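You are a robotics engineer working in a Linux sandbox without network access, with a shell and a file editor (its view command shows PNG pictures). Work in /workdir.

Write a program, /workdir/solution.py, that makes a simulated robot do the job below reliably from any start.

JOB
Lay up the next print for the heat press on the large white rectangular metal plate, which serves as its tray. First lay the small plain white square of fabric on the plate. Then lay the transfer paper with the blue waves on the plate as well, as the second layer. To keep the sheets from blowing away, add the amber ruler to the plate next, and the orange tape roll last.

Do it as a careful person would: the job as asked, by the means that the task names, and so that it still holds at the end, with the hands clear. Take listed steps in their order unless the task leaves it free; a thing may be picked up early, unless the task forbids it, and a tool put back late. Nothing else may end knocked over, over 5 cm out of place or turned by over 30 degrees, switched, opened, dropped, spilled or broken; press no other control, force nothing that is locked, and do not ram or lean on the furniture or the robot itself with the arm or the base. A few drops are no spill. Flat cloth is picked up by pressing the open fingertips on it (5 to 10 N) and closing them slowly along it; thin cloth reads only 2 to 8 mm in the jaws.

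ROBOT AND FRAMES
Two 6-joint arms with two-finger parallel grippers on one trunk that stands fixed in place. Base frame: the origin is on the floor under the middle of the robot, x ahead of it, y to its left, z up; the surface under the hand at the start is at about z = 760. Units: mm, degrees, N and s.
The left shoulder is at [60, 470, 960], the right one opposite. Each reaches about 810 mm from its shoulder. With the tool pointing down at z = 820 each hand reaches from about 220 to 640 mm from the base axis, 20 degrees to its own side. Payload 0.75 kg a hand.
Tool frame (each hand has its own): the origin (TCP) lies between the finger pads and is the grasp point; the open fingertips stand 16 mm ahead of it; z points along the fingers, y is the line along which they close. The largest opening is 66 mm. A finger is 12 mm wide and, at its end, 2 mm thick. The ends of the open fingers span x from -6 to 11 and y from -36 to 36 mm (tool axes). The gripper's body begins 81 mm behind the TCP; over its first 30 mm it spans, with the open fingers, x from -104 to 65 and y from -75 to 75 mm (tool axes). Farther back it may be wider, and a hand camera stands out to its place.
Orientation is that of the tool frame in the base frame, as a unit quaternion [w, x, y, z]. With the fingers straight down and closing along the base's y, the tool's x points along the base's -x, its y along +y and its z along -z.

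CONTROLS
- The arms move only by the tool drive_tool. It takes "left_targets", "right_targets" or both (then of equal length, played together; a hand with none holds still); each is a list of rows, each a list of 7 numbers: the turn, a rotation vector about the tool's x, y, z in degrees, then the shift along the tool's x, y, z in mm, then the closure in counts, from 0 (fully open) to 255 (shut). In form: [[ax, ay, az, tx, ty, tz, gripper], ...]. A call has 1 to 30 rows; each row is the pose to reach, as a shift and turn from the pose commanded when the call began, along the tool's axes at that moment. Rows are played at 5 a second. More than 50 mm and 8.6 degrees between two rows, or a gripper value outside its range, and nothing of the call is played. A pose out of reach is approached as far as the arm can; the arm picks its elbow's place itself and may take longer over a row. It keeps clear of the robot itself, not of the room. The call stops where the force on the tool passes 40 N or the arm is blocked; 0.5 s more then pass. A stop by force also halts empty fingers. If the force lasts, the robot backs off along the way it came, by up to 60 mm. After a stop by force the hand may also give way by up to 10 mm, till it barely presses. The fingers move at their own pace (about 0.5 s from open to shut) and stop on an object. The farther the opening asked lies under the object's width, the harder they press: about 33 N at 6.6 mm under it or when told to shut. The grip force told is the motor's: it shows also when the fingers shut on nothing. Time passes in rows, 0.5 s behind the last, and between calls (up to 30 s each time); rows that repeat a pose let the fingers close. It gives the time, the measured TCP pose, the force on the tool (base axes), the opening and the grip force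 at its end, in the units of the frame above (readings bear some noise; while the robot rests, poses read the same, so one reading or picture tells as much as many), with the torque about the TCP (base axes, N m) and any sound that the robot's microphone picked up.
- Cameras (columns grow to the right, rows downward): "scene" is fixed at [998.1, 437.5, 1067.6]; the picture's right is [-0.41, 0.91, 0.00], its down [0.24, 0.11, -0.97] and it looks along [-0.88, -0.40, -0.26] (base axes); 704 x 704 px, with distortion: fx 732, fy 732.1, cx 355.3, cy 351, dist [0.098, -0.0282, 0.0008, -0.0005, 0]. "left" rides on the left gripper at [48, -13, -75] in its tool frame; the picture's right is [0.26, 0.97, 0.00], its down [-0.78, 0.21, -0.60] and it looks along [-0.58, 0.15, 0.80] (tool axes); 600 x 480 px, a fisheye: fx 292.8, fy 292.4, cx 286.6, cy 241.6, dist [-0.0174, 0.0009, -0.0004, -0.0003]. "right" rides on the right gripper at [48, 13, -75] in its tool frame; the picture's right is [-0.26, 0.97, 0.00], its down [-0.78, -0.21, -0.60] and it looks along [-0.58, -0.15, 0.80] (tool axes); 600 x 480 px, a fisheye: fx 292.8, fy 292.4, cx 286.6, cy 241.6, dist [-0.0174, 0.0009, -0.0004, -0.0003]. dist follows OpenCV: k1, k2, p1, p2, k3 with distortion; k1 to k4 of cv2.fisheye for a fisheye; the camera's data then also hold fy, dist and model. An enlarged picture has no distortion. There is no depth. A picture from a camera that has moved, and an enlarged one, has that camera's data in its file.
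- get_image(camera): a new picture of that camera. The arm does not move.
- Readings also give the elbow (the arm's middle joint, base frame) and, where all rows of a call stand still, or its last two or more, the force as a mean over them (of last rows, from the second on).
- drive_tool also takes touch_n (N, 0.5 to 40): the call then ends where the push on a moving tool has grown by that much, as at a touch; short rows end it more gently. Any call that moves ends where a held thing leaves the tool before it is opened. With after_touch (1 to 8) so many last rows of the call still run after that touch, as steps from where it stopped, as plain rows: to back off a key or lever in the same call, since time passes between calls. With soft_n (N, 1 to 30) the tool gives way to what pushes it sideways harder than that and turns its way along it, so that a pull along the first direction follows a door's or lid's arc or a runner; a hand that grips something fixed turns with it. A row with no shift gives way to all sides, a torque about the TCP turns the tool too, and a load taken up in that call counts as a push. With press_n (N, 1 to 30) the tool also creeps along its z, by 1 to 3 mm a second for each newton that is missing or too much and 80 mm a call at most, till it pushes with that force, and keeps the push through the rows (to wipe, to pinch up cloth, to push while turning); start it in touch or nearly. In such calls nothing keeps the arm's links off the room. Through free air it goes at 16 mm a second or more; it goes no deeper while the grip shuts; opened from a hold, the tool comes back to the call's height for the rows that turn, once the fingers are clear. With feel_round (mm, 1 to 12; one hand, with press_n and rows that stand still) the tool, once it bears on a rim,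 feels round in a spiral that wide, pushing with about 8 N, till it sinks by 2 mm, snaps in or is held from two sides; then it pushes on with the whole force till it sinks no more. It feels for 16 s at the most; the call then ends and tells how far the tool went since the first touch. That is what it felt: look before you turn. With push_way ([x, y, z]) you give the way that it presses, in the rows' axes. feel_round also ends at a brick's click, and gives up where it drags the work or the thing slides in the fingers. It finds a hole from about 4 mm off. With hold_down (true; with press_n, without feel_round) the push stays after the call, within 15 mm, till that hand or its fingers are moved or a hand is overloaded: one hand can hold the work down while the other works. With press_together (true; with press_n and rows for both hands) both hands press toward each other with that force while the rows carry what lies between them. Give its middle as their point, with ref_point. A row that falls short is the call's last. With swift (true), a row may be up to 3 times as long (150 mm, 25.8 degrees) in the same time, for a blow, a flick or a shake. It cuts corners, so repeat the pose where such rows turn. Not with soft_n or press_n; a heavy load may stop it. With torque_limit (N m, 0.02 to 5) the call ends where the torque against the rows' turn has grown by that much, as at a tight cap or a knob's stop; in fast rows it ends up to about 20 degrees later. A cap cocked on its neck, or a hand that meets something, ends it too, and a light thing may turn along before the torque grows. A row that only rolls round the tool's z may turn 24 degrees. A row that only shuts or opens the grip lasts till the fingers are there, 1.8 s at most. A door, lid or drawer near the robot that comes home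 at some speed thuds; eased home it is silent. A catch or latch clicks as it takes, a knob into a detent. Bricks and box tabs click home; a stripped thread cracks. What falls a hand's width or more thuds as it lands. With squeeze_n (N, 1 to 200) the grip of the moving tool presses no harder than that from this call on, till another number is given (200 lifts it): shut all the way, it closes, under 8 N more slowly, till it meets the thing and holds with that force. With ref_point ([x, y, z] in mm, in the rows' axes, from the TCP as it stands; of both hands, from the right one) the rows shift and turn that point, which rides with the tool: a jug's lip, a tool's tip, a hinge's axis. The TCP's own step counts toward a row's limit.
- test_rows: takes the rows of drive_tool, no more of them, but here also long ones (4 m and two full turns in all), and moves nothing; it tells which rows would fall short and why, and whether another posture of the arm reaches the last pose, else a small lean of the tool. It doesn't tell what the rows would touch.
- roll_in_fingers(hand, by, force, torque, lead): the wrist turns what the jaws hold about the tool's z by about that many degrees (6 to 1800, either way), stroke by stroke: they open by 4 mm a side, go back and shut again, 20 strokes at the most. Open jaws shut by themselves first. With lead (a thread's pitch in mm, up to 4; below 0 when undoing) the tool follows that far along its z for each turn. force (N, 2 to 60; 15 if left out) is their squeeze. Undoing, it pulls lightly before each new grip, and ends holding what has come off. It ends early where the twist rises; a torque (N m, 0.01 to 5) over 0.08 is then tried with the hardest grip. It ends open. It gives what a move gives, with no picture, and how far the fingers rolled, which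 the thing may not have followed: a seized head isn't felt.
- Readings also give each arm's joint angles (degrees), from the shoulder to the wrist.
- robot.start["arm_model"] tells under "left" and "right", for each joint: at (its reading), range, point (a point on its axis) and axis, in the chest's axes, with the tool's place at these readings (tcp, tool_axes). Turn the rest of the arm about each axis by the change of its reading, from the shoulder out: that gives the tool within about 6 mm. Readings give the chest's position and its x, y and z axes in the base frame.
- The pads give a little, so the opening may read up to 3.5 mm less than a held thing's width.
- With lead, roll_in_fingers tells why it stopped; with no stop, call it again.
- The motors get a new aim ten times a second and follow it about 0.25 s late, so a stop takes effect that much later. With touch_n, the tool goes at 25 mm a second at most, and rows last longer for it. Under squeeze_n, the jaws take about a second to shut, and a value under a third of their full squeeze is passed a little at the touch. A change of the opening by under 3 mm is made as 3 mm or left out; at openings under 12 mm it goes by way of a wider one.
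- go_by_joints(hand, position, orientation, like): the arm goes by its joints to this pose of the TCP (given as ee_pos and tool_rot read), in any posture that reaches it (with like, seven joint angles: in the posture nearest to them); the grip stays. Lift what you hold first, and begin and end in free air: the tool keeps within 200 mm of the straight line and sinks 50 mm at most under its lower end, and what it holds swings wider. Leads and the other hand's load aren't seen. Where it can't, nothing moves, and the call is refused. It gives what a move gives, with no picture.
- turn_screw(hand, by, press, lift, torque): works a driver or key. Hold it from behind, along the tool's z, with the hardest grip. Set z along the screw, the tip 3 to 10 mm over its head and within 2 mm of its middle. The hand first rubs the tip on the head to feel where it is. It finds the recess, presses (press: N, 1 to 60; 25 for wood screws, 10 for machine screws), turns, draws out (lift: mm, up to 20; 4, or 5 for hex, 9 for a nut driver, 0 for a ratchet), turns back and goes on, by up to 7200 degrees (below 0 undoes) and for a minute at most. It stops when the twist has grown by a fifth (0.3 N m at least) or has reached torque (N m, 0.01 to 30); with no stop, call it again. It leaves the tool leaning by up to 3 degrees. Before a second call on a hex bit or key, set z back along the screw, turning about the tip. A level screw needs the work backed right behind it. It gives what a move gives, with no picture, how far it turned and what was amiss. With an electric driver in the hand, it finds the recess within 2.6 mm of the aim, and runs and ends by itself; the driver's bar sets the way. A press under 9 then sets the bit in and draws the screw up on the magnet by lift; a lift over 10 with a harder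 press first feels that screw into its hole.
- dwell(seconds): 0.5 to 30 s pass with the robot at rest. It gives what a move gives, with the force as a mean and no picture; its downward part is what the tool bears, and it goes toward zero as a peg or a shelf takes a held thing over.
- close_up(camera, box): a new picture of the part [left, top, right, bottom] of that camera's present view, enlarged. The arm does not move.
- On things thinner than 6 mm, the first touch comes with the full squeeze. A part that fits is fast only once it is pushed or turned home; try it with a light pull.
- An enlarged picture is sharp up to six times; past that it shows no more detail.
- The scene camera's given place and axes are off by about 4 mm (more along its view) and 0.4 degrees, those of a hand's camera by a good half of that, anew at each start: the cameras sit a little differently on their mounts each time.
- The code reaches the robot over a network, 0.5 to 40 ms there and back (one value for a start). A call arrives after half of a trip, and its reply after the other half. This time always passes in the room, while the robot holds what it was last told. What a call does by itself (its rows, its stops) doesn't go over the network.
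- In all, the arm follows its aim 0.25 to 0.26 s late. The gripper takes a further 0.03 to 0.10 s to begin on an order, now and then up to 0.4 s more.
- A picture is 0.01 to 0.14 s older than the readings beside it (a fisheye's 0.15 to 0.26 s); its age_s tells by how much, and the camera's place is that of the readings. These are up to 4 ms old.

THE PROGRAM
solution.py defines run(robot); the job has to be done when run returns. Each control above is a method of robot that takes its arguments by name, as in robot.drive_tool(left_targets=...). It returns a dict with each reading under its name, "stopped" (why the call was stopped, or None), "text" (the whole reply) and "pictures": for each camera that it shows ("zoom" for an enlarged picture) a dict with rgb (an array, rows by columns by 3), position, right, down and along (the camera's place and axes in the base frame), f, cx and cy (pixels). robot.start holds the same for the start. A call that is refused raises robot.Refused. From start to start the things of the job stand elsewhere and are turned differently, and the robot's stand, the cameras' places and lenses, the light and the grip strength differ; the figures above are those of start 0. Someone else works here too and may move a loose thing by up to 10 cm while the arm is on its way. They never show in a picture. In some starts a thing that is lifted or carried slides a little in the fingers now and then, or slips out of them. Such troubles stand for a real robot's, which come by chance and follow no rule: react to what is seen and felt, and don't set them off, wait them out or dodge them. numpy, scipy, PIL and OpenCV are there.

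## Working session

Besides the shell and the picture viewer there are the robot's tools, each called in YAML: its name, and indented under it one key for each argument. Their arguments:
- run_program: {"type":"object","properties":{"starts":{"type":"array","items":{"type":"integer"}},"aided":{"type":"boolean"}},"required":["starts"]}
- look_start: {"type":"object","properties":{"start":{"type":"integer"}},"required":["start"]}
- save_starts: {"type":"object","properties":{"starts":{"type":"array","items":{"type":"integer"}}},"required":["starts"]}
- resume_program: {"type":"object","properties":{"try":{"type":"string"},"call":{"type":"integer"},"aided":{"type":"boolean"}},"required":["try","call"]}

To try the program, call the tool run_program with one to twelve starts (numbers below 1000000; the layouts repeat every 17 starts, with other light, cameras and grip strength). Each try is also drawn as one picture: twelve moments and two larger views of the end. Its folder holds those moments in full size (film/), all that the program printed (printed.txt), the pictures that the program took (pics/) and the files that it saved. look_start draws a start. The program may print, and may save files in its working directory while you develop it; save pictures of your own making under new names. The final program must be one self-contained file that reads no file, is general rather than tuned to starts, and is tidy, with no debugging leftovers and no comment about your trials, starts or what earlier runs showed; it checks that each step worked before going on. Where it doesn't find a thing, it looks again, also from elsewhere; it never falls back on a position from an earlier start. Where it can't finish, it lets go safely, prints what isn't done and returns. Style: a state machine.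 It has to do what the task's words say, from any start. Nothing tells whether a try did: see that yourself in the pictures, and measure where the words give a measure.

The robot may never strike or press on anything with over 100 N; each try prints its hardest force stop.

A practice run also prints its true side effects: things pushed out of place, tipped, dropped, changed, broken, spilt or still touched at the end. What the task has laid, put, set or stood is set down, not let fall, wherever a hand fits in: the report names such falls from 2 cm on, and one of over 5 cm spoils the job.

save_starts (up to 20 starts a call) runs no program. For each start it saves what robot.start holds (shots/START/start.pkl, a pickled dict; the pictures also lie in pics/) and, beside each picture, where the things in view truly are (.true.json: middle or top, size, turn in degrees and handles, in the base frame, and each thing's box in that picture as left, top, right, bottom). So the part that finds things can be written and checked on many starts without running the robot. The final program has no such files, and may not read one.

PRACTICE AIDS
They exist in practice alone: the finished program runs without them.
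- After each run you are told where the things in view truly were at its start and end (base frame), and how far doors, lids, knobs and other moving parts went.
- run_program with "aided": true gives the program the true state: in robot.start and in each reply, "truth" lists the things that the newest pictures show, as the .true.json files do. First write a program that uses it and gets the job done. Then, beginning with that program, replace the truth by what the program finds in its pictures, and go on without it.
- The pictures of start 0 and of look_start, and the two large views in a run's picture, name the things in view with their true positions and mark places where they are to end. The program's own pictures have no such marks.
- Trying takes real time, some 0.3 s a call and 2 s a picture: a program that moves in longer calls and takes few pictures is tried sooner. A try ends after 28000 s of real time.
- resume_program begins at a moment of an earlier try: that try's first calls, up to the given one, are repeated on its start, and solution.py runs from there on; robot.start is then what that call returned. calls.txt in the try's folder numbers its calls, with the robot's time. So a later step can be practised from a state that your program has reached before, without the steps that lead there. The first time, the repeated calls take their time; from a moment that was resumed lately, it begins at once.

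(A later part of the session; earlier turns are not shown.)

View /workdir/dev/m.png

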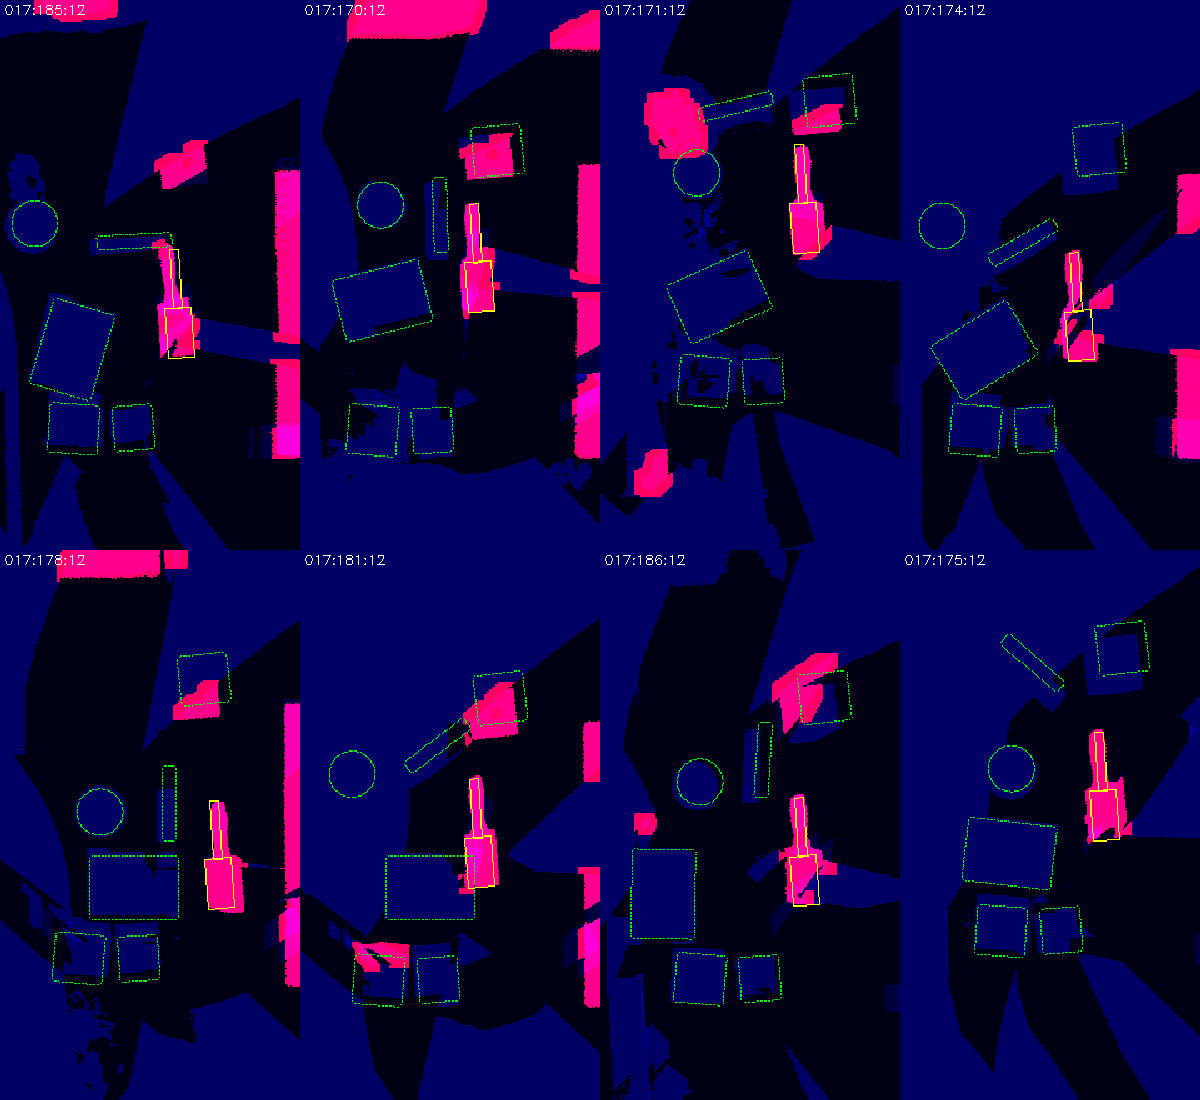

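```bash
cd /workdir && wc -l src/* solution.py && cat src/10_base.py src/20_arm.py
```

```text
   151 src/10_base.py
   231 src/20_arm.py
   299 src/30_vision.py
   195 src/40_table.py
   279 src/50_plan.py
   308 src/60_job.py
  1463 solution.py
  2926 total
import math
from collections import Counter
from dataclasses import dataclass, replace
from enum import Enum, auto

import cv2
import numpy as np
from scipy.ndimage import map_coordinates

TABLE_Z = 760.0
TIP = 16.0                      # fingertips ahead of the TCP
FULL_OPEN = 66.0
UP = np.array([0.0, 0.0, 1.0])


# ---------------------------------------------------------------- geometry

def turn(rotvec_deg):
    return cv2.Rodrigues(np.radians(np.asarray(rotvec_deg, float)))[0]


def rotvec(matrix):
    return np.degrees(cv2.Rodrigues(np.ascontiguousarray(matrix))[0].ravel())


def from_quaternion(quaternion):
    w, x, y, z = np.asarray(quaternion, float) / np.linalg.norm(quaternion)
    return np.array([[1 - 2 * (y * y + z * z), 2 * (x * y - w * z), 2 * (x * z + w * y)],
                     [2 * (x * y + w * z), 1 - 2 * (x * x + z * z), 2 * (y * z - w * x)],
                     [2 * (x * z - w * y), 2 * (y * z + w * x), 1 - 2 * (x * x + y * y)]])


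def nearest_rotation(matrix):
    u, _, v = np.linalg.svd(matrix)
    return u @ v


def heading(degrees):
    return np.array([math.cos(math.radians(degrees)), math.sin(math.radians(degrees))])


def bearing(vector):
    return math.degrees(math.atan2(vector[1], vector[0]))


def wrap(degrees, period=360.0):
    return (degrees + period / 2) % period - period / 2


def spin(points, degrees):
    c, s = heading(degrees)
    return np.asarray(points, float) @ np.array([[c, s], [-s, c]])


@dataclass(frozen=True)
class Pose:
    """Where the fingertips are, and how the hand stands over them.

    With all angles zero the fingers point down and close along the base's y.
    `yaw` turns the hand about the vertical, `lean` tips the fingers forward
    about their closing line, and `roll` raises the finger on the tool's +y side.
    """
    x: float
    y: float
    height: float               # of the fingertips' lowest corner over the table
    yaw: float
    lean: float = 0.0
    roll: float = 0.0

    @property
    def xy(self):
        return np.array([self.x, self.y])

    @property
    def axes(self):
        return (turn([0, 0, self.yaw]) @ turn([self.roll, 0, 0]) @ turn([0, -self.lean, 0])
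                @ np.diag([-1.0, 1.0, -1.0]))

    @property
    def tcp(self):
        corner = 6.0 * abs(math.sin(math.radians(self.lean)))
        return np.array([self.x, self.y, TABLE_Z + self.height + corner]) - TIP * self.axes[:, 2]

    @staticmethod
    def of(tcp, axes):
        yaw = bearing(axes[:, 1]) - 90.0
        roll = math.degrees(math.asin(axes[2, 1]))
        local = turn([-roll, 0, 0]) @ turn([0, 0, -yaw]) @ axes
        lean = math.degrees(math.atan2(-local[2, 0], -local[0, 0]))
        tip = tcp + TIP * axes[:, 2]
        corner = 6.0 * abs(math.sin(math.radians(lean)))
        return Pose(tip[0], tip[1], tip[2] - TABLE_Z - corner, yaw, lean, roll)

    def at(self, height):
        return replace(self, height=height)

    def backed(self, height):
        """The pose from which the fingers, going along their own line, come to this spot of the table."""
        return self.at(height).shifted(-height * math.tan(math.radians(self.lean)) * heading(self.yaw))

    def shifted(self, shift):
        return replace(self, x=self.x + shift[0], y=self.y + shift[1])


class Belief:
    """A Kalman filter over named groups of unknowns: the robot's errors and the things' places."""

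    def __init__(self):
        self.mean, self.covariance = np.zeros(0), np.zeros((0, 0))
        self.slices = {}

    def __getitem__(self, key):
        return self.mean[self.slices[key]]

    def reset(self, key, sigmas, mean=0.0):
        if key not in self.slices:
            self.slices[key] = slice(len(self.mean), len(self.mean) + len(sigmas))
            self.mean = np.pad(self.mean, (0, len(sigmas)))
            self.covariance = np.pad(self.covariance, (0, len(sigmas)))
        self.fade(key, sigmas, 0.0)
        self.mean[self.slices[key]] = mean

    def fade(self, key, sigmas, kept):
        """Keep only a share of what is known of a group; the rest is new noise."""
        part = self.slices[key]
        self.mean[part] *= kept
        self.covariance[part, :] *= kept
        self.covariance[:, part] *= kept
        self.loosen(key, np.asarray(sigmas) * math.sqrt(1.0 - kept ** 2))

    def loosen(self, key, sigmas):
        part = self.slices[key]
        self.covariance[part, part] += np.diag(np.square(sigmas))

    def link(self, blocks):
        """The matrix that maps all unknowns to a few quantities, from its blocks for each group."""
        matrix = np.zeros((len(next(iter(blocks.values()))), len(self.mean)))
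        for key, block in blocks.items():
            matrix[:, self.slices[key]] = block
        return matrix

    def spread(self, link):
        return link @ self.covariance @ link.T

    def update(self, link, change, covariance):
        """Take over a new estimate of the linked quantities."""
        before = self.spread(link)
        gain = np.linalg.solve(before, link @ self.covariance).T
        self.mean = self.mean + gain @ change
        self.covariance = self.covariance - gain @ (before - covariance) @ gain.T
        self.covariance = (self.covariance + self.covariance.T) / 2


# ---------------------------------------------------------------- arms

class Arm:
    """One arm: its kinematics, its learnt errors and closed-loop moves."""

    JOINTS = [0, 1, 3, 4, 5, 6]
    REACH = 590.0                                   # shoulder to wrist
    OFFSET_SIGMAS = [0.8, 0.6, 1.2, 2.2, 2.4, 2.4]  # true joint angles less their readings
    TRIM_SIGMAS = [1.0, 1.0, 0.7, 0.12, 0.12, 0.15]  # shift and turn that the offsets leave over

    def __init__(self, robot, side, belief):
        self.robot, self.side, self.belief = robot, side, belief
        self.sign = 1.0 if side == "left" else -1.0
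        self.reading = robot.start
        model = robot.start["arm_model"][side]
        chest = np.array(robot.start["chest position"], float)
        axis = np.array(model["axis"], float)[self.JOINTS]
        self.axis = axis / np.linalg.norm(axis, axis=1)[:, None]
        self.point = np.array(model["point"], float)[self.JOINTS] + chest
        self.rest = np.array(model["at"], float)[self.JOINTS]
        self.rest_tcp = np.array(model["tcp"], float) + chest
        self.rest_axes = nearest_rotation(np.array(model["tool_axes"], float).T)
        self.shoulder = self.point[1]
        self.hand_length = np.linalg.norm(self.rest_tcp - self.point[4])
        self.slack = np.zeros(6)                    # where each joint stands in its play, -1 to 1
        self.opening = FULL_OPEN                    # the opening asked of the fingers
        self.load = self.grip = None                # what they hold, and how
        belief.reset((side, "offsets"), self.OFFSET_SIGMAS)
        belief.reset((side, "trim"), self.TRIM_SIGMAS)

    # -- kinematics

    def forward(self, angles):
        """The TCP, the tool's axes, and their shift and turn per degree of each joint."""
        rotation, shift = np.eye(3), np.zeros(3)
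        axes, points = [], []
        for axis, point, angle in zip(self.axis, self.point, angles - self.rest):
            axes.append(rotation @ axis)
            points.append(rotation @ point + shift)
            step = turn(axis * angle)
            shift = shift + rotation @ (point - step @ point)
            rotation = rotation @ step
        tcp = rotation @ self.rest_tcp + shift
        axes = np.array(axes)
        jacobian = np.vstack([np.radians(np.cross(axes, tcp - np.array(points))).T, axes.T])
        return tcp, rotation @ self.rest_axes, jacobian

    def inverse(self, tcp, axes, angles):
        for _ in range(10):
            now, now_axes, jacobian = self.forward(angles)
            miss = np.r_[tcp - now, rotvec(axes @ now_axes.T)]
            if np.abs(miss).max() < 0.01:
                break
            step = np.linalg.solve(jacobian.T @ jacobian + 1e-3 * np.eye(6), jacobian.T @ miss)
            angles = angles + step / max(1.0, np.abs(step).max() / 10.0)
        return angles

    def play(self, tcp):
        """How many degrees each joint stays behind its aim."""
        span = np.linalg.norm((tcp - self.shoulder)[:2])
        return np.array([0.15, 0.1 + 0.0019 * span, 0.4, 0.15, 0.2, 0.18])

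    def wrist(self, pose):
        return pose.tcp - self.hand_length * pose.axes[:, 2]

    def stretch(self, pose):
        return np.linalg.norm(self.wrist(pose) - self.shoulder)

    def twist(self, pose):
        return wrap(pose.yaw - bearing(self.wrist(pose) - self.shoulder))

    def reaches(self, pose):
        span = np.linalg.norm((self.wrist(pose) - self.shoulder)[:2])
        return span > 200.0 and self.stretch(pose) <= self.REACH and abs(self.twist(pose)) < 140.0

    def between(self, start, end, share):
        """The pose part of the way along a move; the wrist runs straight, so it stays in reach."""
        def mix(a, b):
            return a + share * (b - a)
        wrist = mix(self.wrist(start), self.wrist(end))
        yaw = bearing(wrist - self.shoulder) + mix(self.twist(start), self.twist(end))
        pose = Pose(0.0, 0.0, mix(start.height, end.height), yaw,
                    mix(start.lean, end.lean), mix(start.roll, end.roll))
        return pose.shifted(wrist - self.wrist(pose))

    # -- readings

    def read(self, name):
        return self.reading[f"{self.side}_{name}"]

    @property
    def angles(self):
        return np.array(self.read("joint angles"), float)[self.JOINTS]

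    @property
    def true_angles(self):
        return self.angles + self.belief[self.side, "offsets"]

    @property
    def width(self):
        return self.read("width")

    def as_read(self):
        return np.array(self.read("ee_pos"), float), from_quaternion(self.read("tool_rot"))

    def tool(self):
        """The best estimate of the true TCP and tool axes."""
        tcp, axes = self.as_read()
        read_tcp, read_axes, _ = self.forward(self.angles)
        true_tcp, true_axes, _ = self.forward(self.true_angles)
        trim = self.belief[self.side, "trim"]
        return tcp + true_tcp - read_tcp + trim[:3], turn(trim[3:]) @ true_axes @ read_axes.T @ axes

    @property
    def pose(self):
        return Pose.of(*self.tool())

    # -- moves

    def drive(self, rows, **options):
        before = self.angles
        rows = [[float(value) for value in row] for row in rows]
        self.reading = self.robot.drive_tool(**{f"{self.side}_targets": rows}, **options)
        kept = math.exp(-np.abs(self.angles - before).sum() / 80.0)
        self.belief.fade((self.side, "trim"), self.TRIM_SIGMAS, kept)
        return self.reading["stopped"]

    @staticmethod
    def counts(opening):
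        return 255.0 * min(max(1.0 - opening / FULL_OPEN, 0.0), 1.0)

    def follow(self, poses, opening=None, **options):
        """Play a row for each pose, with every joint's play taken up. Returns why it stopped.

        With `opening`, the fingers go to that width on the way.
        """
        openings = np.full(len(poses), self.opening)
        if opening is not None:
            openings, self.opening = np.linspace(self.width, opening, len(poses) + 1)[1:], opening
        tcp, axes = self.tool()
        offsets = self.belief[self.side, "offsets"]
        angles, slack, rows = self.angles, self.slack, []
        model_tcp, model_axes, _ = self.forward(angles + offsets)
        origin, origin_axes, _ = self.forward(angles + self.play(tcp) * slack)
        for pose, width in zip(poses, openings):
            goal = self.inverse(model_tcp + pose.tcp - tcp, pose.axes @ axes.T @ model_axes,
                                angles + offsets) - offsets
            step = goal - angles
            slack = slack + (np.sign(step) - slack) * np.clip(np.abs(step) / 0.08 - 0.2, 0.0, 1.0)
            angles = goal
            aim, aim_axes, _ = self.forward(angles + self.play(pose.tcp) * slack)
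            row = np.r_[rotvec(origin_axes.T @ aim_axes), origin_axes.T @ (aim - origin), self.counts(width)]
            last = rows[-1] if rows else np.r_[np.zeros(6), row[6]]
            parts = math.ceil(max(np.linalg.norm((row - last)[:3]) / 8.0,
                                  np.linalg.norm((row - last)[3:6]) / 48.0, 0.1))
            rows += [last + (row - last) * k / parts for k in range(1, parts + 1)]
        stopped = self.drive((rows + [rows[-1]] * 2)[:30], **options)
        self.slack = np.clip(slack + (angles - self.angles) / self.play(tcp), -1.0, 1.0)
        if stopped or len(rows) > 30:
            self.slack = np.zeros(6)
        return stopped

    def move(self, goal, pace=30.0, within=None, **options):
        """Ease to a pose at up to `pace` mm a row; with `within` (mm, degrees), correct till that near."""
        corrections, retries = 3 if within else 0, 4
        for _ in range(12):
            start = self.pose
            sweep = max(abs(self.twist(goal) - self.twist(start)), abs(wrap(goal.yaw - start.yaw)))
            rows = max(np.linalg.norm(goal.tcp - start.tcp) / pace,
                       math.hypot(sweep, goal.lean - start.lean) / min(7.0, pace / 3.0))
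            part = min(1.0, 14.0 / max(rows, 1.0))
            count = math.ceil(rows * part * math.pi / 2) + 1
            shares = part * (1.0 - np.cos(np.pi * np.arange(1, count + 1) / count)) / 2
            stopped = self.follow([self.between(start, goal, share) for share in shares], **options)
            if stopped:
                # Near full stretch the joints' friction alone can read as the force that stops a call.
                retries -= 1
                if retries < 0 or "force" not in stopped or self.stretch(self.pose) < 550.0:
                    return stopped
            if stopped or part < 1.0:
                continue
            if not corrections or self.near(goal, *within):
                break
            corrections -= 1
        return None

    def near(self, goal, distance, angle):
        pose = self.pose
        return (np.linalg.norm(pose.xy - goal.xy) <= distance
                and abs(pose.height - goal.height) <= 1.5 * distance
                and abs(pose.roll - goal.roll) <= angle and abs(wrap(pose.yaw - goal.yaw)) <= 4 * angle)

    # -- contact

    def bearing_down(self, force):
        return {"press_n": force, "push_way": (-self.tool()[1][2]).tolist()}

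    def press(self, force, opening=None, rows=8, roll=0.0):
        """Bear on what lies under the fingertips, while the fingers go to a new opening."""
        start = self.opening
        self.opening = start if opening is None else opening
        tilt = roll * self.tool()[1].T @ np.r_[heading(self.pose.yaw), 0.0]
        openings = np.r_[np.linspace(start, self.opening, rows + 1)[1:], self.opening, self.opening]
        stopped = self.drive([[*tilt, 0.0, 0.0, 0.0, self.counts(width)] for width in openings],
                             ref_point=[0.0, 0.0, TIP], **self.bearing_down(force))
        self.slack[1:3] = 0.0 if stopped else 1.0 + force / 8.0
        return stopped

    def note_touch(self, height):
        """Learn from the fingertips resting on something of this height."""
        lever = np.r_[UP, np.radians(np.cross(TIP * self.tool()[1][:, 2], UP))][None]
        link = self.belief.link({(self.side, "offsets"): lever @ self.forward(self.true_angles)[2],
                                 (self.side, "trim"): lever})
        noise = 0.5 ** 2
        after = 1.0 / (1.0 / self.belief.spread(link) + 1.0 / noise)
        self.belief.update(link, after[0] / noise * (height - self.pose.height), after)

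    def set_fingers(self, opening):
        self.opening = opening
        return self.drive([[0.0] * 6 + [self.counts(opening)]] * 4)

    def ease(self):
        """Take the push off the fingertips and leave them where they are."""
        tcp = self.tool()[0]
        origin, origin_axes, _ = self.forward(self.angles + self.play(tcp) * self.slack)
        aim, aim_axes, _ = self.forward(self.angles)
        row = np.r_[rotvec(origin_axes.T @ aim_axes), origin_axes.T @ (aim - origin), self.counts(self.opening)]
        self.slack = np.zeros(6)
        return self.drive([row] * 3)
```

```bash
cd /workdir && cat src/30_vision.py
```

```text
# ---------------------------------------------------------------- things

HIDDEN, DARK, WHITE, BLUE, PINK, ORANGE = range(6)
CELL = 2.5                                          # mm in a cell of the top view
GRID = np.stack(np.meshgrid(np.arange(170.0, 770.0, CELL), np.arange(-380.0, 720.0, CELL)), axis=-1)


def cell_of(points):
    return (np.asarray(points)[..., :2] - GRID[0, 0]) / CELL


def raised(points, height):
    return np.concatenate([points, np.zeros_like(points[..., :1]) + TABLE_Z + height], axis=-1)


def to_base(points, place):
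    return spin(points, place[2]) + place[:2]


def to_own(points, place):
    return spin(np.asarray(points)[..., :2] - place[:2], -place[2])


@dataclass(frozen=True)
class Kind:
    """A thing's shape and colours. Its place is (x, y, bearing of its length)."""
    name: str
    length: float
    width: float
    thickness: float
    colour: int
    motif: int = None           # the colour of a print on it
    hole: float = 0.0           # a ring's inner diameter

    @property
    def period(self):
        """The turn after which its outline is the same again."""
        return 5.0 if self.hole else 90.0 if self.length == self.width else 180.0

    def depth(self, points):
        """How far points, in the thing's own axes, lie inside its outline."""
        if self.hole:
            radius = np.linalg.norm(points, axis=-1)
            return np.minimum(self.length / 2 - radius, radius - self.hole / 2)
        return np.minimum(self.length / 2 - np.abs(points[..., 0]), self.width / 2 - np.abs(points[..., 1]))

    def body(self, place, margin, low, high):
        """The corners of a convex body round it."""
        if self.hole:
            corners = np.array([heading(angle) for angle in range(0, 360, 30)]) * (self.length / 2 + margin + 1.0)
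        else:
            corners = np.array([[1, 1], [1, -1], [-1, -1], [-1, 1]]) * (np.array([self.length, self.width]) / 2 + margin)
        return np.vstack([raised(to_base(corners, place), height) for height in (low, high)])

    def outline(self):
        """Points along its edges and their outward normals, in its own axes."""
        if self.hole:
            rays = np.array([heading(angle) for angle in range(0, 360, 4)])
            return rays * self.length / 2, rays
        points, normals = [], []
        for angle in range(0, 360, 90):
            out, along = (self.length, self.width) if angle % 180 == 0 else (self.width, self.length)
            steps = np.linspace(5.0 - along / 2, along / 2 - 5.0, max(6, round(along / 4)))
            points.append(spin(np.c_[np.full(len(steps), out / 2), steps], angle))
            normals.append(np.tile(heading(angle), (len(steps), 1)))
        return np.vstack(points), np.vstack(normals)


PLATE = Kind("plate", 178.0, 127.0, 1.0, WHITE)
FABRIC = Kind("fabric square", 90.0, 80.0, 1.3, WHITE)
PAPER = Kind("wave transfer", 99.5, 99.5, 0.5, WHITE, motif=BLUE)
OTHER_PAPER = Kind("other transfer", 99.5, 99.5, 0.5, WHITE, motif=PINK)
RULER = Kind("ruler", 150.0, 28.0, 3.0, ORANGE)
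TAPE = Kind("tape roll", 92.0, 92.0, 12.0, ORANGE, hole=75.0)
SHEETS = (FABRIC, PAPER)
LAYERS = (FABRIC, PAPER, RULER, TAPE)
KINDS = (PLATE, FABRIC, PAPER, OTHER_PAPER, RULER, TAPE)
HANG = {FABRIC: 60.0, PAPER: 50.0, RULER: 0.0, TAPE: 0.0}       # how far a held thing hangs below the fingertips
STACK_HEIGHT = 3.5                                  # of the plate with both sheets on it


# ---------------------------------------------------------------- pictures

def colour_classes(rgb):
    """Sort the pixels of a picture in which white is (1, 1, 1)."""
    red, green, blue = np.moveaxis(rgb, 2, 0)
    classes = np.full(red.shape, DARK, np.uint8)
    bright = np.maximum(red, blue) > 0.6
    classes[bright] = WHITE
    classes[bright & (blue - red > 0.25 * blue)] = BLUE
    classes[bright & (red - green > 0.2 * red) & (blue > green)] = PINK
    classes[(red > 0.35) & (red - blue > 0.42 * red) & (green > blue)] = ORANGE
    return classes


class View:
    """One picture, with what is known of the camera that took it."""

    def __init__(self, name, picture, belief, arm=None):
        self.name, self.picture, self.belief, self.arm = name, picture, belief, arm
        rgb = cv2.GaussianBlur(picture["rgb"].astype(np.float32), (0, 0), 0.8)
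        self.shades = {WHITE: rgb[..., 1], ORANGE: rgb[..., 0] - rgb[..., 2]}
        on_table = self.top(0.0, rgb)[GRID[..., 0] > 240.0]
        pale = on_table[on_table.min(axis=1) > np.maximum(160.0, 0.75 * on_table.max(axis=1))]
        rgb = rgb / (np.median(pale, axis=0) if len(pale) > 100 else 230.0)
        self.classes, self.brightness = colour_classes(rgb), rgb.max(axis=2)
        if arm:
            rows, columns = np.indices(self.classes.shape)
            self.classes[np.hypot(columns - picture["cx"], rows - picture["cy"]) > 1.05 * picture["f"]] = HIDDEN
            self.hide_hand(arm)

    # -- the camera

    def camera(self):
        """Its best known position and axes."""
        position = np.array(self.picture["position"], float)
        axes = nearest_rotation(np.array([self.picture[key] for key in ("right", "down", "along")], float).T)
        mount = self.belief[self.name, "mount"]
        if not self.arm:
            return position + mount[:3], turn(mount[3:]) @ axes
        read_tcp, read_axes = self.arm.as_read()
        tcp, tool = self.arm.tool()
        return (tcp + tool @ (read_axes.T @ (position - read_tcp) + mount[:3]),
                tool @ turn(mount[3:]) @ read_axes.T @ axes)

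    def camera_link(self):
        """How the camera's shift and turn follow from the unknowns."""
        if not self.arm:
            return self.belief.link({(self.name, "mount"): np.eye(6)})
        tcp, tool = self.arm.tool()
        lever = np.eye(6)
        lever[:3, 3:] = np.radians(np.cross(np.eye(3), self.camera()[0] - tcp)).T
        return self.belief.link({(self.name, "offsets"): lever @ self.arm.forward(self.arm.true_angles)[2],
                                 (self.name, "trim"): lever,
                                 (self.name, "mount"): np.kron(np.eye(2), tool)})

    def project(self, points, camera=None):
        """The pixels at which points are seen; far outside the picture for those that cannot be."""
        position, axes = camera or self.camera()
        x, y, z = np.moveaxis((points - position) @ axes, -1, 0)
        k = self.picture["dist"]
        off_axis = np.maximum(np.hypot(x, y), 1e-9)
        angle = np.arctan2(off_axis, z)
        if self.picture.get("model") == "fisheye":
            scale = angle * np.polyval([k[3], k[2], k[1], k[0], 1.0], angle ** 2) / off_axis
            u, v = x * scale, y * scale
        else:
            scale = np.tan(np.minimum(angle, 0.9)) / off_axis
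            x, y = x * scale, y * scale
            square = x * x + y * y
            radial = np.polyval([k[4], k[1], k[0], 1.0], square)
            u = x * radial + 2 * k[2] * x * y + k[3] * (square + 2 * x * x)
            v = y * radial + 2 * k[3] * x * y + k[2] * (square + 2 * y * y)
        return np.stack([self.picture["f"] * u + self.picture["cx"],
                         self.picture["fy"] * v + self.picture["cy"]], axis=-1)

    # -- what hides the table

    def hide(self, corners, classes=None):
        """Mark the convex body with these corners as hiding what lies behind it."""
        shares = np.linspace(0.0, 0.5, 4)[:, None, None, None]
        points = (corners[None, :, None] * shares + corners[None, None] * (1.0 - shares)).reshape(-1, 3)
        hull = cv2.convexHull(np.round(self.project(points)).astype(np.int32))
        cv2.fillConvexPoly(self.classes if classes is None else classes, hull, HIDDEN)

    def hide_hand(self, arm):
        tcp, axes = arm.tool()
        sections = [(19.0, 9.0, 5.0), (-35.0, 18.0, 30.0), (-85.0, 22.0, 32.0)]    # z, half width, thickness
        for side in (-1.0, 1.0):
            corners = [(x, side * (arm.width / 2 + y), z) for z, half, thick in sections
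                       for x in (-half, half) for y in (-3.0, thick)]
            self.hide(np.array(corners) @ axes.T + tcp)

    def without(self, bodies):
        """The colour classes with these bodies blanked out."""
        classes = self.classes.copy()
        for corners in bodies:
            self.hide(corners, classes)
        return classes

    def top(self, height=0.0, image=None):
        """The colour classes, or another image, on a level plane as seen from above."""
        points = raised(GRID, height)
        pixels = self.project(points).astype(np.float32)
        rays = self.camera()[0] - points
        pixels[rays[..., 2] < 0.24 * np.linalg.norm(rays, axis=-1)] = -10.0
        return cv2.remap(self.classes if image is None else image, pixels, None, cv2.INTER_NEAREST)

    # -- finding things

    def search(self, kind, top=None):
        """The place that looks most like this kind of thing, or None. A given top view is known to show it."""
        best, place = 0.35 if top is None else 0.0, None
        top = self.top(kind.thickness / 2) if top is None else top
        own = top == kind.colour
        if kind is RULER:
            own = cv2.morphologyEx(own.astype(np.uint8), cv2.MORPH_CLOSE, np.ones((4, 4))) > 0
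        motif = top == kind.motif
        printed = kind.motif and best > 0.0
        if own.sum() < 100 or (printed and motif.sum() < 30):
            return None
        inside = np.where(own | motif | ((top > DARK) & (kind is PLATE)), 1.0,
                          np.where(top > WHITE, -4.0, -1.5)) * (top != HIDDEN)
        around = np.where(own, -1.5, 1.0) * (top != HIDDEN)
        size = math.ceil((math.hypot(kind.length, kind.width) / 2 + 10.0) / CELL)
        steps = np.arange(-size, size + 1) * CELL
        stencil = np.stack(np.meshgrid(steps, steps), axis=-1)

        def mean(image, mask):
            return cv2.filter2D(image.astype(np.float32), -1, (mask / mask.sum()).astype(np.float32),
                                borderType=cv2.BORDER_CONSTANT)

        for yaw in np.arange(0.0, kind.period, 5.0):
            depth = kind.depth(spin(stencil, -yaw))
            score = (mean(inside, depth > 1.0) + mean(around, (depth < -3.0) & (depth > -10.0))) / 2
            if printed:
                score = score * (mean(motif, depth > 1.0) > 0.03)
            cell = np.unravel_index(np.argmax(score * (GRID[..., 0] > 225.0)), score.shape)
            if score[cell] > best:
                best, place = score[cell], np.r_[GRID[cell], yaw]
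        return place

    def colours(self, kind, place):
        """The share of each colour class in a thing's footprint."""
        inside = kind.depth(to_own(GRID, place)) > min(8.0, kind.width / 5) * (not kind.hole)
        return np.bincount(self.top(kind.thickness / 2)[inside], minlength=ORANGE + 1) / max(inside.sum(), 1)

    def edges(self, kind, pixels, across, reach):
        """For each outline pixel: how far outward the thing's edge is seen, and whether one is."""
        steps = np.arange(-reach - 2.5, reach + 2.51, 0.5)
        path = np.moveaxis(pixels[:, None, ::-1] + steps[:, None] * across[:, None, ::-1], -1, 0)
        classes = map_coordinates(self.classes, path, order=0, cval=HIDDEN)
        hidden = (classes == HIDDEN) | ((classes == ORANGE) & (kind.colour == WHITE))
        shade = map_coordinates(self.shades[kind.colour], path, order=1)
        drop = np.where(hidden[:, :-4] | hidden[:, 4:], 0.0, np.maximum(shade[:, :-4] - shade[:, 4:], 0.0))
        steps = steps[2:-2]
        peak = 3 + np.argmax((drop * np.exp(-0.5 * (steps / reach) ** 2))[:, 3:-3], axis=1)
        near = peak[:, None] + np.arange(-3, 4)
        weight = np.take_along_axis(drop, near, axis=1) ** 2
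        middle = len(steps) // 2 + 2
        visible = ~hidden[:, middle - 6:middle + 7].any(axis=1)
        offset = (weight * steps[near]).sum(axis=1) / (weight.sum(axis=1) + 1e-9)
        return offset, visible & (weight[:, 3] > 18.0 ** 2), visible

    def fit(self, kind, place, covariance, base):
        """Match a thing's outline to the picture's edges.

        The unknowns are the camera's shift and turn, the change of the thing's place, and how
        much blur swells it; `covariance` says how free the first nine are.
        """
        position, axes = self.camera()
        points, normals = kind.outline()
        facing_away = (spin(normals, place[2]) * (spin(points, place[2]) + place[:2] - position[:2])).sum(1) > 0
        heights = (base + kind.thickness * np.where(facing_away, 1.0, 0.0))[:, None]

        def pixels_of(change, outline=points):
            world = raised(spin(outline, place[2] + change[8]) + place[:2] + change[6:8], heights)
            return self.project(world, (position + change[:3], turn(change[3:6]) @ axes))

        prior = np.linalg.inv(np.pad(covariance, (0, 1)) + np.diag([0.0] * 9 + [0.25 ** 2]))
        expected = np.r_[np.zeros(9), 0.3]
        change = expected.copy()
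        for reach in (24.0, 16.0, 10.0, 6.0, 3.0, 3.0):
            pixels = pixels_of(change)
            along = pixels_of(change, points + spin(normals, 90.0)) - pixels
            outward = pixels_of(change, points + normals) - pixels
            across = spin(along, 90.0) / (np.linalg.norm(along, axis=1, keepdims=True) + 1e-9)
            per_mm = (across * outward).sum(axis=1)
            across *= np.sign(per_mm)[:, None]
            slopes = np.c_[np.array([((pixels_of(change + step) - pixels) * across).sum(axis=1) * 20.0
                                     for step in 0.05 * np.eye(10)[:9]]).T, np.ones(len(points))]
            doubt = math.sqrt(np.median(np.einsum("ij,jk,ik->i", slopes[:, :9], covariance, slopes[:, :9])))
            reach = min(reach, math.ceil(3.0 + 3.0 * doubt))
            offset, found, visible = self.edges(kind, pixels, across, reach)
            if found.sum() < 12:
                return Match(change[:9], covariance, 0.0, visible.mean())
            sigma = 0.35 + 0.2 * np.abs(per_mm)
            miss, step = offset - change[9], np.zeros(10)
            for scale in (reach / 2.0, reach / 4.0, reach / 6.0):
                weight = found / sigma ** 2 / (1.0 + ((miss - slopes @ step) / scale) ** 2)
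                information = prior + slopes.T @ (weight[:, None] * slopes)
                step = np.linalg.solve(information, slopes.T @ (weight * miss) + prior @ (expected - change))
            change = change + step
        agrees = found & (np.abs(miss - slopes @ step) < 0.7 + 0.5 * np.abs(per_mm))
        return Match(change[:9], np.linalg.inv(information)[:9, :9], agrees.mean(), visible.mean())


@dataclass(frozen=True)
class Match:
    change: np.ndarray
    covariance: np.ndarray
    support: float              # share of the outline that lies on an edge
    visible: float              # share of the outline that the picture could show

    @property
    def quality(self):
        return self.support / max(self.visible, 0.05)
```

```bash
cd /workdir && cat src/40_table.py
```

```text
# ---------------------------------------------------------------- the table

class Table:
    """What lies where, kept up from the pictures of all cameras."""

    LOOSE = np.array([15.0, 15.0, 12.0])            # doubt in the place of a thing that was just found
    CLUTTER_HEIGHT = 56.0                           # taken for anything that is not a known thing
    SHELF_X, SHELF_HEIGHT = 205.0, 78.0             # the robot's own stand

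    def __init__(self, robot, belief, arms):
        self.robot, self.belief, self.arms = robot, belief, arms
        self.known = set()                          # things whose place holds
        self.shapes = {kind: kind for kind in KINDS}    # their outlines as they lie; a sheet may be folded
        self.laid = []                              # things on the plate, from the bottom up
        self.creases = set()                        # where the paper was pinched, in its own axes
        self.clutter = np.zeros(GRID.shape[:2])     # evidence of other things
        self.clutter_distance = np.full(GRID.shape[:2], 1000.0)
        self.view = None
        belief.reset(("scene", "mount"), [8.0] * 3 + [0.6] * 3)
        for side in arms:
            belief.reset((side, "mount"), [2.0] * 3 + [0.22] * 3)
        for kind in KINDS:
            belief.reset(kind, self.LOOSE, [400.0, 150.0, 0.0])

    def place(self, kind):
        return self.belief[kind].copy()

    def on_plate(self, kind):
        """A thing's place in the plate's axes."""
        place, plate = self.place(kind), self.place(PLATE)
        return np.r_[to_own(place, plate), place[2] - plate[2]]

    def overhang(self, kind):
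        """How far a thing's outline stands out beyond the plate's."""
        return -PLATE.depth(to_base(kind.outline()[0], self.on_plate(kind))).min()

    def touches_plate(self, kind):
        return PLATE.depth(to_base(kind.outline()[0], self.on_plate(kind))).max() > 0.0

    def expect(self, kind, place, shape=None):
        self.belief.reset(kind, self.LOOSE, place)
        self.shapes[kind] = shape or kind
        self.known.add(kind)

    # -- looking

    def look(self, camera):
        return self.study(camera, self.robot.get_image(camera=camera)["pictures"][camera])

    def study(self, camera, picture):
        """Bring the things' places up to date from a picture. Returns those that it shows."""
        view = self.view = View(camera, picture, self.belief, self.arms.get(camera))
        loads = [arm.load for arm in self.arms.values()]
        if view.arm and view.arm.load:
            self.measure_load(view)
            view.hide(self.load_body(view.arm))
        free = [kind for kind in KINDS if kind not in loads and not (kind in self.laid and kind in SHEETS)]
        seen = [kind for kind in sorted(free, key=lambda kind: kind not in self.known) if self.locate(view, kind)]
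        if view.arm and seen and not any(loads) and self.known.issuperset((PLATE, *LAYERS)):
            self.note_clutter(view)
        return seen

    def measure_load(self, view):
        """See how a stiff thing sits in the fingers, or the paper while it still lies on the table."""
        arm, kind, pose = view.arm, view.arm.load, view.arm.pose
        if kind not in SHEETS or (kind is PAPER and pose.height < 3.0 and not self.touches_plate(kind)):
            place = arm.grip.place_held(pose)
            free = np.diag(np.r_[[0.3] * 3, [0.1] * 3, self.LOOSE / 2] ** 2)
            match = view.fit(kind, place, free, max(pose.height, 0.0))
            self.last_match = match
            if match.quality > (0.4 if kind is PAPER else 0.7) and match.support > (0.2 if kind is PAPER else 0.3):
                arm.grip = arm.grip.holding(place + match.change[6:], pose)

    @staticmethod
    def load_body(arm):
        pose, kind = arm.pose, arm.load
        if kind is FABRIC:
            curtain = replace(kind, width=30.0)
            return curtain.body(np.r_[pose.xy, pose.yaw], 4.0, max(pose.height - HANG[kind], 0.0), pose.height)
        if kind is PAPER:
            return kind.body(arm.grip.place_held(pose), 12.0, max(pose.height - HANG[kind], 0.0), pose.height)
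        return kind.body(arm.grip.place_held(pose), 4.0, pose.height - 3.0, pose.height + kind.thickness + 3.0)

    def base(self, kind, place):
        """How high the underside of a thing is if it lies at this place."""
        on_sheets = self.laid and kind not in (PLATE, *SHEETS) and PLATE.depth(to_own(place, self.place(PLATE))) > 0
        return STACK_HEIGHT + 1.5 * (kind is TAPE) if on_sheets else 0.0

    def locate(self, view, kind):
        """Follow a thing from its known place, or find it anew. Returns whether it was seen."""
        camera_link = view.camera_link()
        link = np.vstack([camera_link, self.belief.link({kind: np.eye(3)})])
        place, match, least = self.place(kind), None, 0.6
        doubtful = kind not in self.known or self.shapes[kind] is not kind
        if not doubtful:
            self.belief.loosen(kind, [0.3, 0.3, 0.2])
            tracked = view.fit(kind, place, self.belief.spread(link), self.base(kind, place))
            if tracked.quality > 0.7 and tracked.support > 0.2:
                match = tracked
            doubtful = view.arm and tracked.quality < 0.9 and tracked.visible > 0.35
            least = max(least, tracked.support + 0.1)
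        guess = view.search(kind) if doubtful else None
        if guess is not None and (kind not in self.known or np.linalg.norm((guess - place)[:2]) < 130.0):
            guess[2] = place[2] + wrap(guess[2] - place[2], kind.period)
            free = np.pad(self.belief.spread(camera_link), (0, 3)) + np.diag(np.r_[np.zeros(6), self.LOOSE ** 2])
            fresh = view.fit(kind, guess, free, self.base(kind, guess))
            if fresh.quality > 0.8 and fresh.support > least and self.may_be(view, kind, guess):
                self.expect(kind, guess)
                match = fresh
        if match:
            self.belief.update(link, match.change, match.covariance)
        if kind in self.known and view.arm and self.belied(view, kind, match):
            self.known.discard(kind)
        return match is not None and kind in self.known

    def may_be(self, view, kind, place):
        """Whether what was matched here bears the right print, and is not some other known thing."""
        if kind.colour != WHITE or kind is PLATE:
            return True
        colours = view.colours(kind, place)
        wrong = sum(colours[colour] for colour in (BLUE, PINK) if colour != kind.motif)
        printed = colours[kind.motif] > max(0.03, 3.0 * wrong) if kind.motif else wrong < 0.03
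        return printed and all(np.linalg.norm((self.place(other) - place)[:2]) > 30.0
                               for other in self.known if other is not kind and other.colour == WHITE)

    def belied(self, view, kind, match):
        """Whether a near picture shows bare table, or the wrong print, where a thing should be."""
        place = self.place(kind)
        if np.linalg.norm(view.camera()[0] - raised(place[:2], 0.0)) > 380.0:
            return False
        colours = view.colours(self.shapes[kind], place)
        misprinted = kind in SHEETS and colours[PINK] + colours[BLUE] * (kind is FABRIC) > 0.1
        bare = colours[DARK] + colours[WHITE] * (kind.colour == ORANGE)
        return misprinted or (not match and bare > (0.05 if kind is PLATE else 0.3))

    def locate_roughly(self, kind):
        """Take an unexplained patch of a thing's colour for it: it may lie folded, tilted or overlapped."""
        view, last = self.view, self.place(kind)
        if kind not in SHEETS:
            place = view.search(kind)
            if place is not None:
                self.expect(kind, place)
            return place is not None
        others = [other.body(self.place(other), 3.0, 0.0, other.thickness + 1.0)
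                  for other in self.known if other is not kind and other.colour == WHITE]
        top = view.top(2.0, view.without(others))
        own = ((top == WHITE) | (top == BLUE)) & (self.clutter_distance > 10.0) & (GRID[..., 0] > 205.0)
        count, labels = cv2.connectedComponents(cv2.morphologyEx(own.astype(np.uint8), cv2.MORPH_OPEN, np.ones((4, 4))))
        for patch in sorted((labels == label for label in range(1, count)), key=np.sum, reverse=True):
            share = patch.sum() * CELL ** 2 / (kind.length * kind.width)
            if (0.15 < share < 1.5 and (top[patch] == BLUE).mean() < (0.5 if kind.motif else 0.03)
                    and np.linalg.norm(GRID[patch].mean(axis=0) - last[:2]) < 130.0):
                place, shape = view.search(kind, np.where(patch | (top == DARK), top, HIDDEN)), kind
                if place is None or view.colours(kind, place)[DARK] > 0.1:
                    centre, (length, width), yaw = cv2.minAreaRect(GRID[patch].astype(np.float32))
                    place, shape = np.r_[centre, yaw], replace(kind, length=length + CELL, width=width + CELL)
                if shape is kind:
                    place[2] = last[2] + wrap(place[2] - last[2], kind.period)
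                self.expect(kind, place, shape)
                return True
        return False

    def print_on_plate(self):
        """Where on the plate the latest picture shows the blue waves, or None."""
        points = to_own(GRID[self.view.top(STACK_HEIGHT) == BLUE], self.place(PLATE))
        points = points[PLATE.depth(points) > 0.0]
        return points.mean(axis=0) if len(points) > 20 else None

    # -- obstacles

    def note_clutter(self, view):
        """Whatever else is brighter than the table, half way up its height, counts as an obstacle."""
        bodies = [kind.body(self.place(kind), 20.0 if kind in self.laid else 8.0, 0.0, kind.thickness + 3.0)
                  for kind in self.known]
        top = view.top(self.CLUTTER_HEIGHT / 2, view.without(bodies))
        brightness = view.top(self.CLUTTER_HEIGHT / 2, view.brightness)
        foreign = (brightness > 0.45) & (top != ORANGE) & (GRID[..., 0] > 250.0)
        self.clutter = np.clip(self.clutter + (top != HIDDEN) * (foreign - 2.0 * (brightness < 0.33)), -2.0, 3.0)
        solid = cv2.morphologyEx((self.clutter > 0).astype(np.uint8), cv2.MORPH_OPEN, np.ones((5, 5)))
        for _ in range(6):                          # it may go on where no picture has shown bare table
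            solid = cv2.dilate(solid, np.ones((3, 3))) * (self.clutter >= 0)
        outside, inside = (cv2.distanceTransform(mask, cv2.DIST_L2, 3) for mask in (1 - solid, solid))
        self.clutter_distance = CELL * np.minimum(outside - inside, 400.0)

    def clearance(self, points, ignore):
        """The least level distance from these points to anything that stands as high as they do."""
        heights = points[:, 2] - TABLE_Z
        distance = map_coordinates(self.clutter_distance, cell_of(points).T[::-1], order=1, mode="nearest")
        gaps = [distance[heights < self.CLUTTER_HEIGHT], points[heights < self.SHELF_HEIGHT, 0] - self.SHELF_X]
        for kind in self.known.difference(ignore):
            depth = self.shapes[kind].depth(to_own(points[heights < kind.thickness + 5.0], self.place(kind)))
            gaps.append(-np.minimum(depth, 0.5) if kind.colour == WHITE else -depth)
        return np.concatenate(gaps).min(initial=100.0)
```

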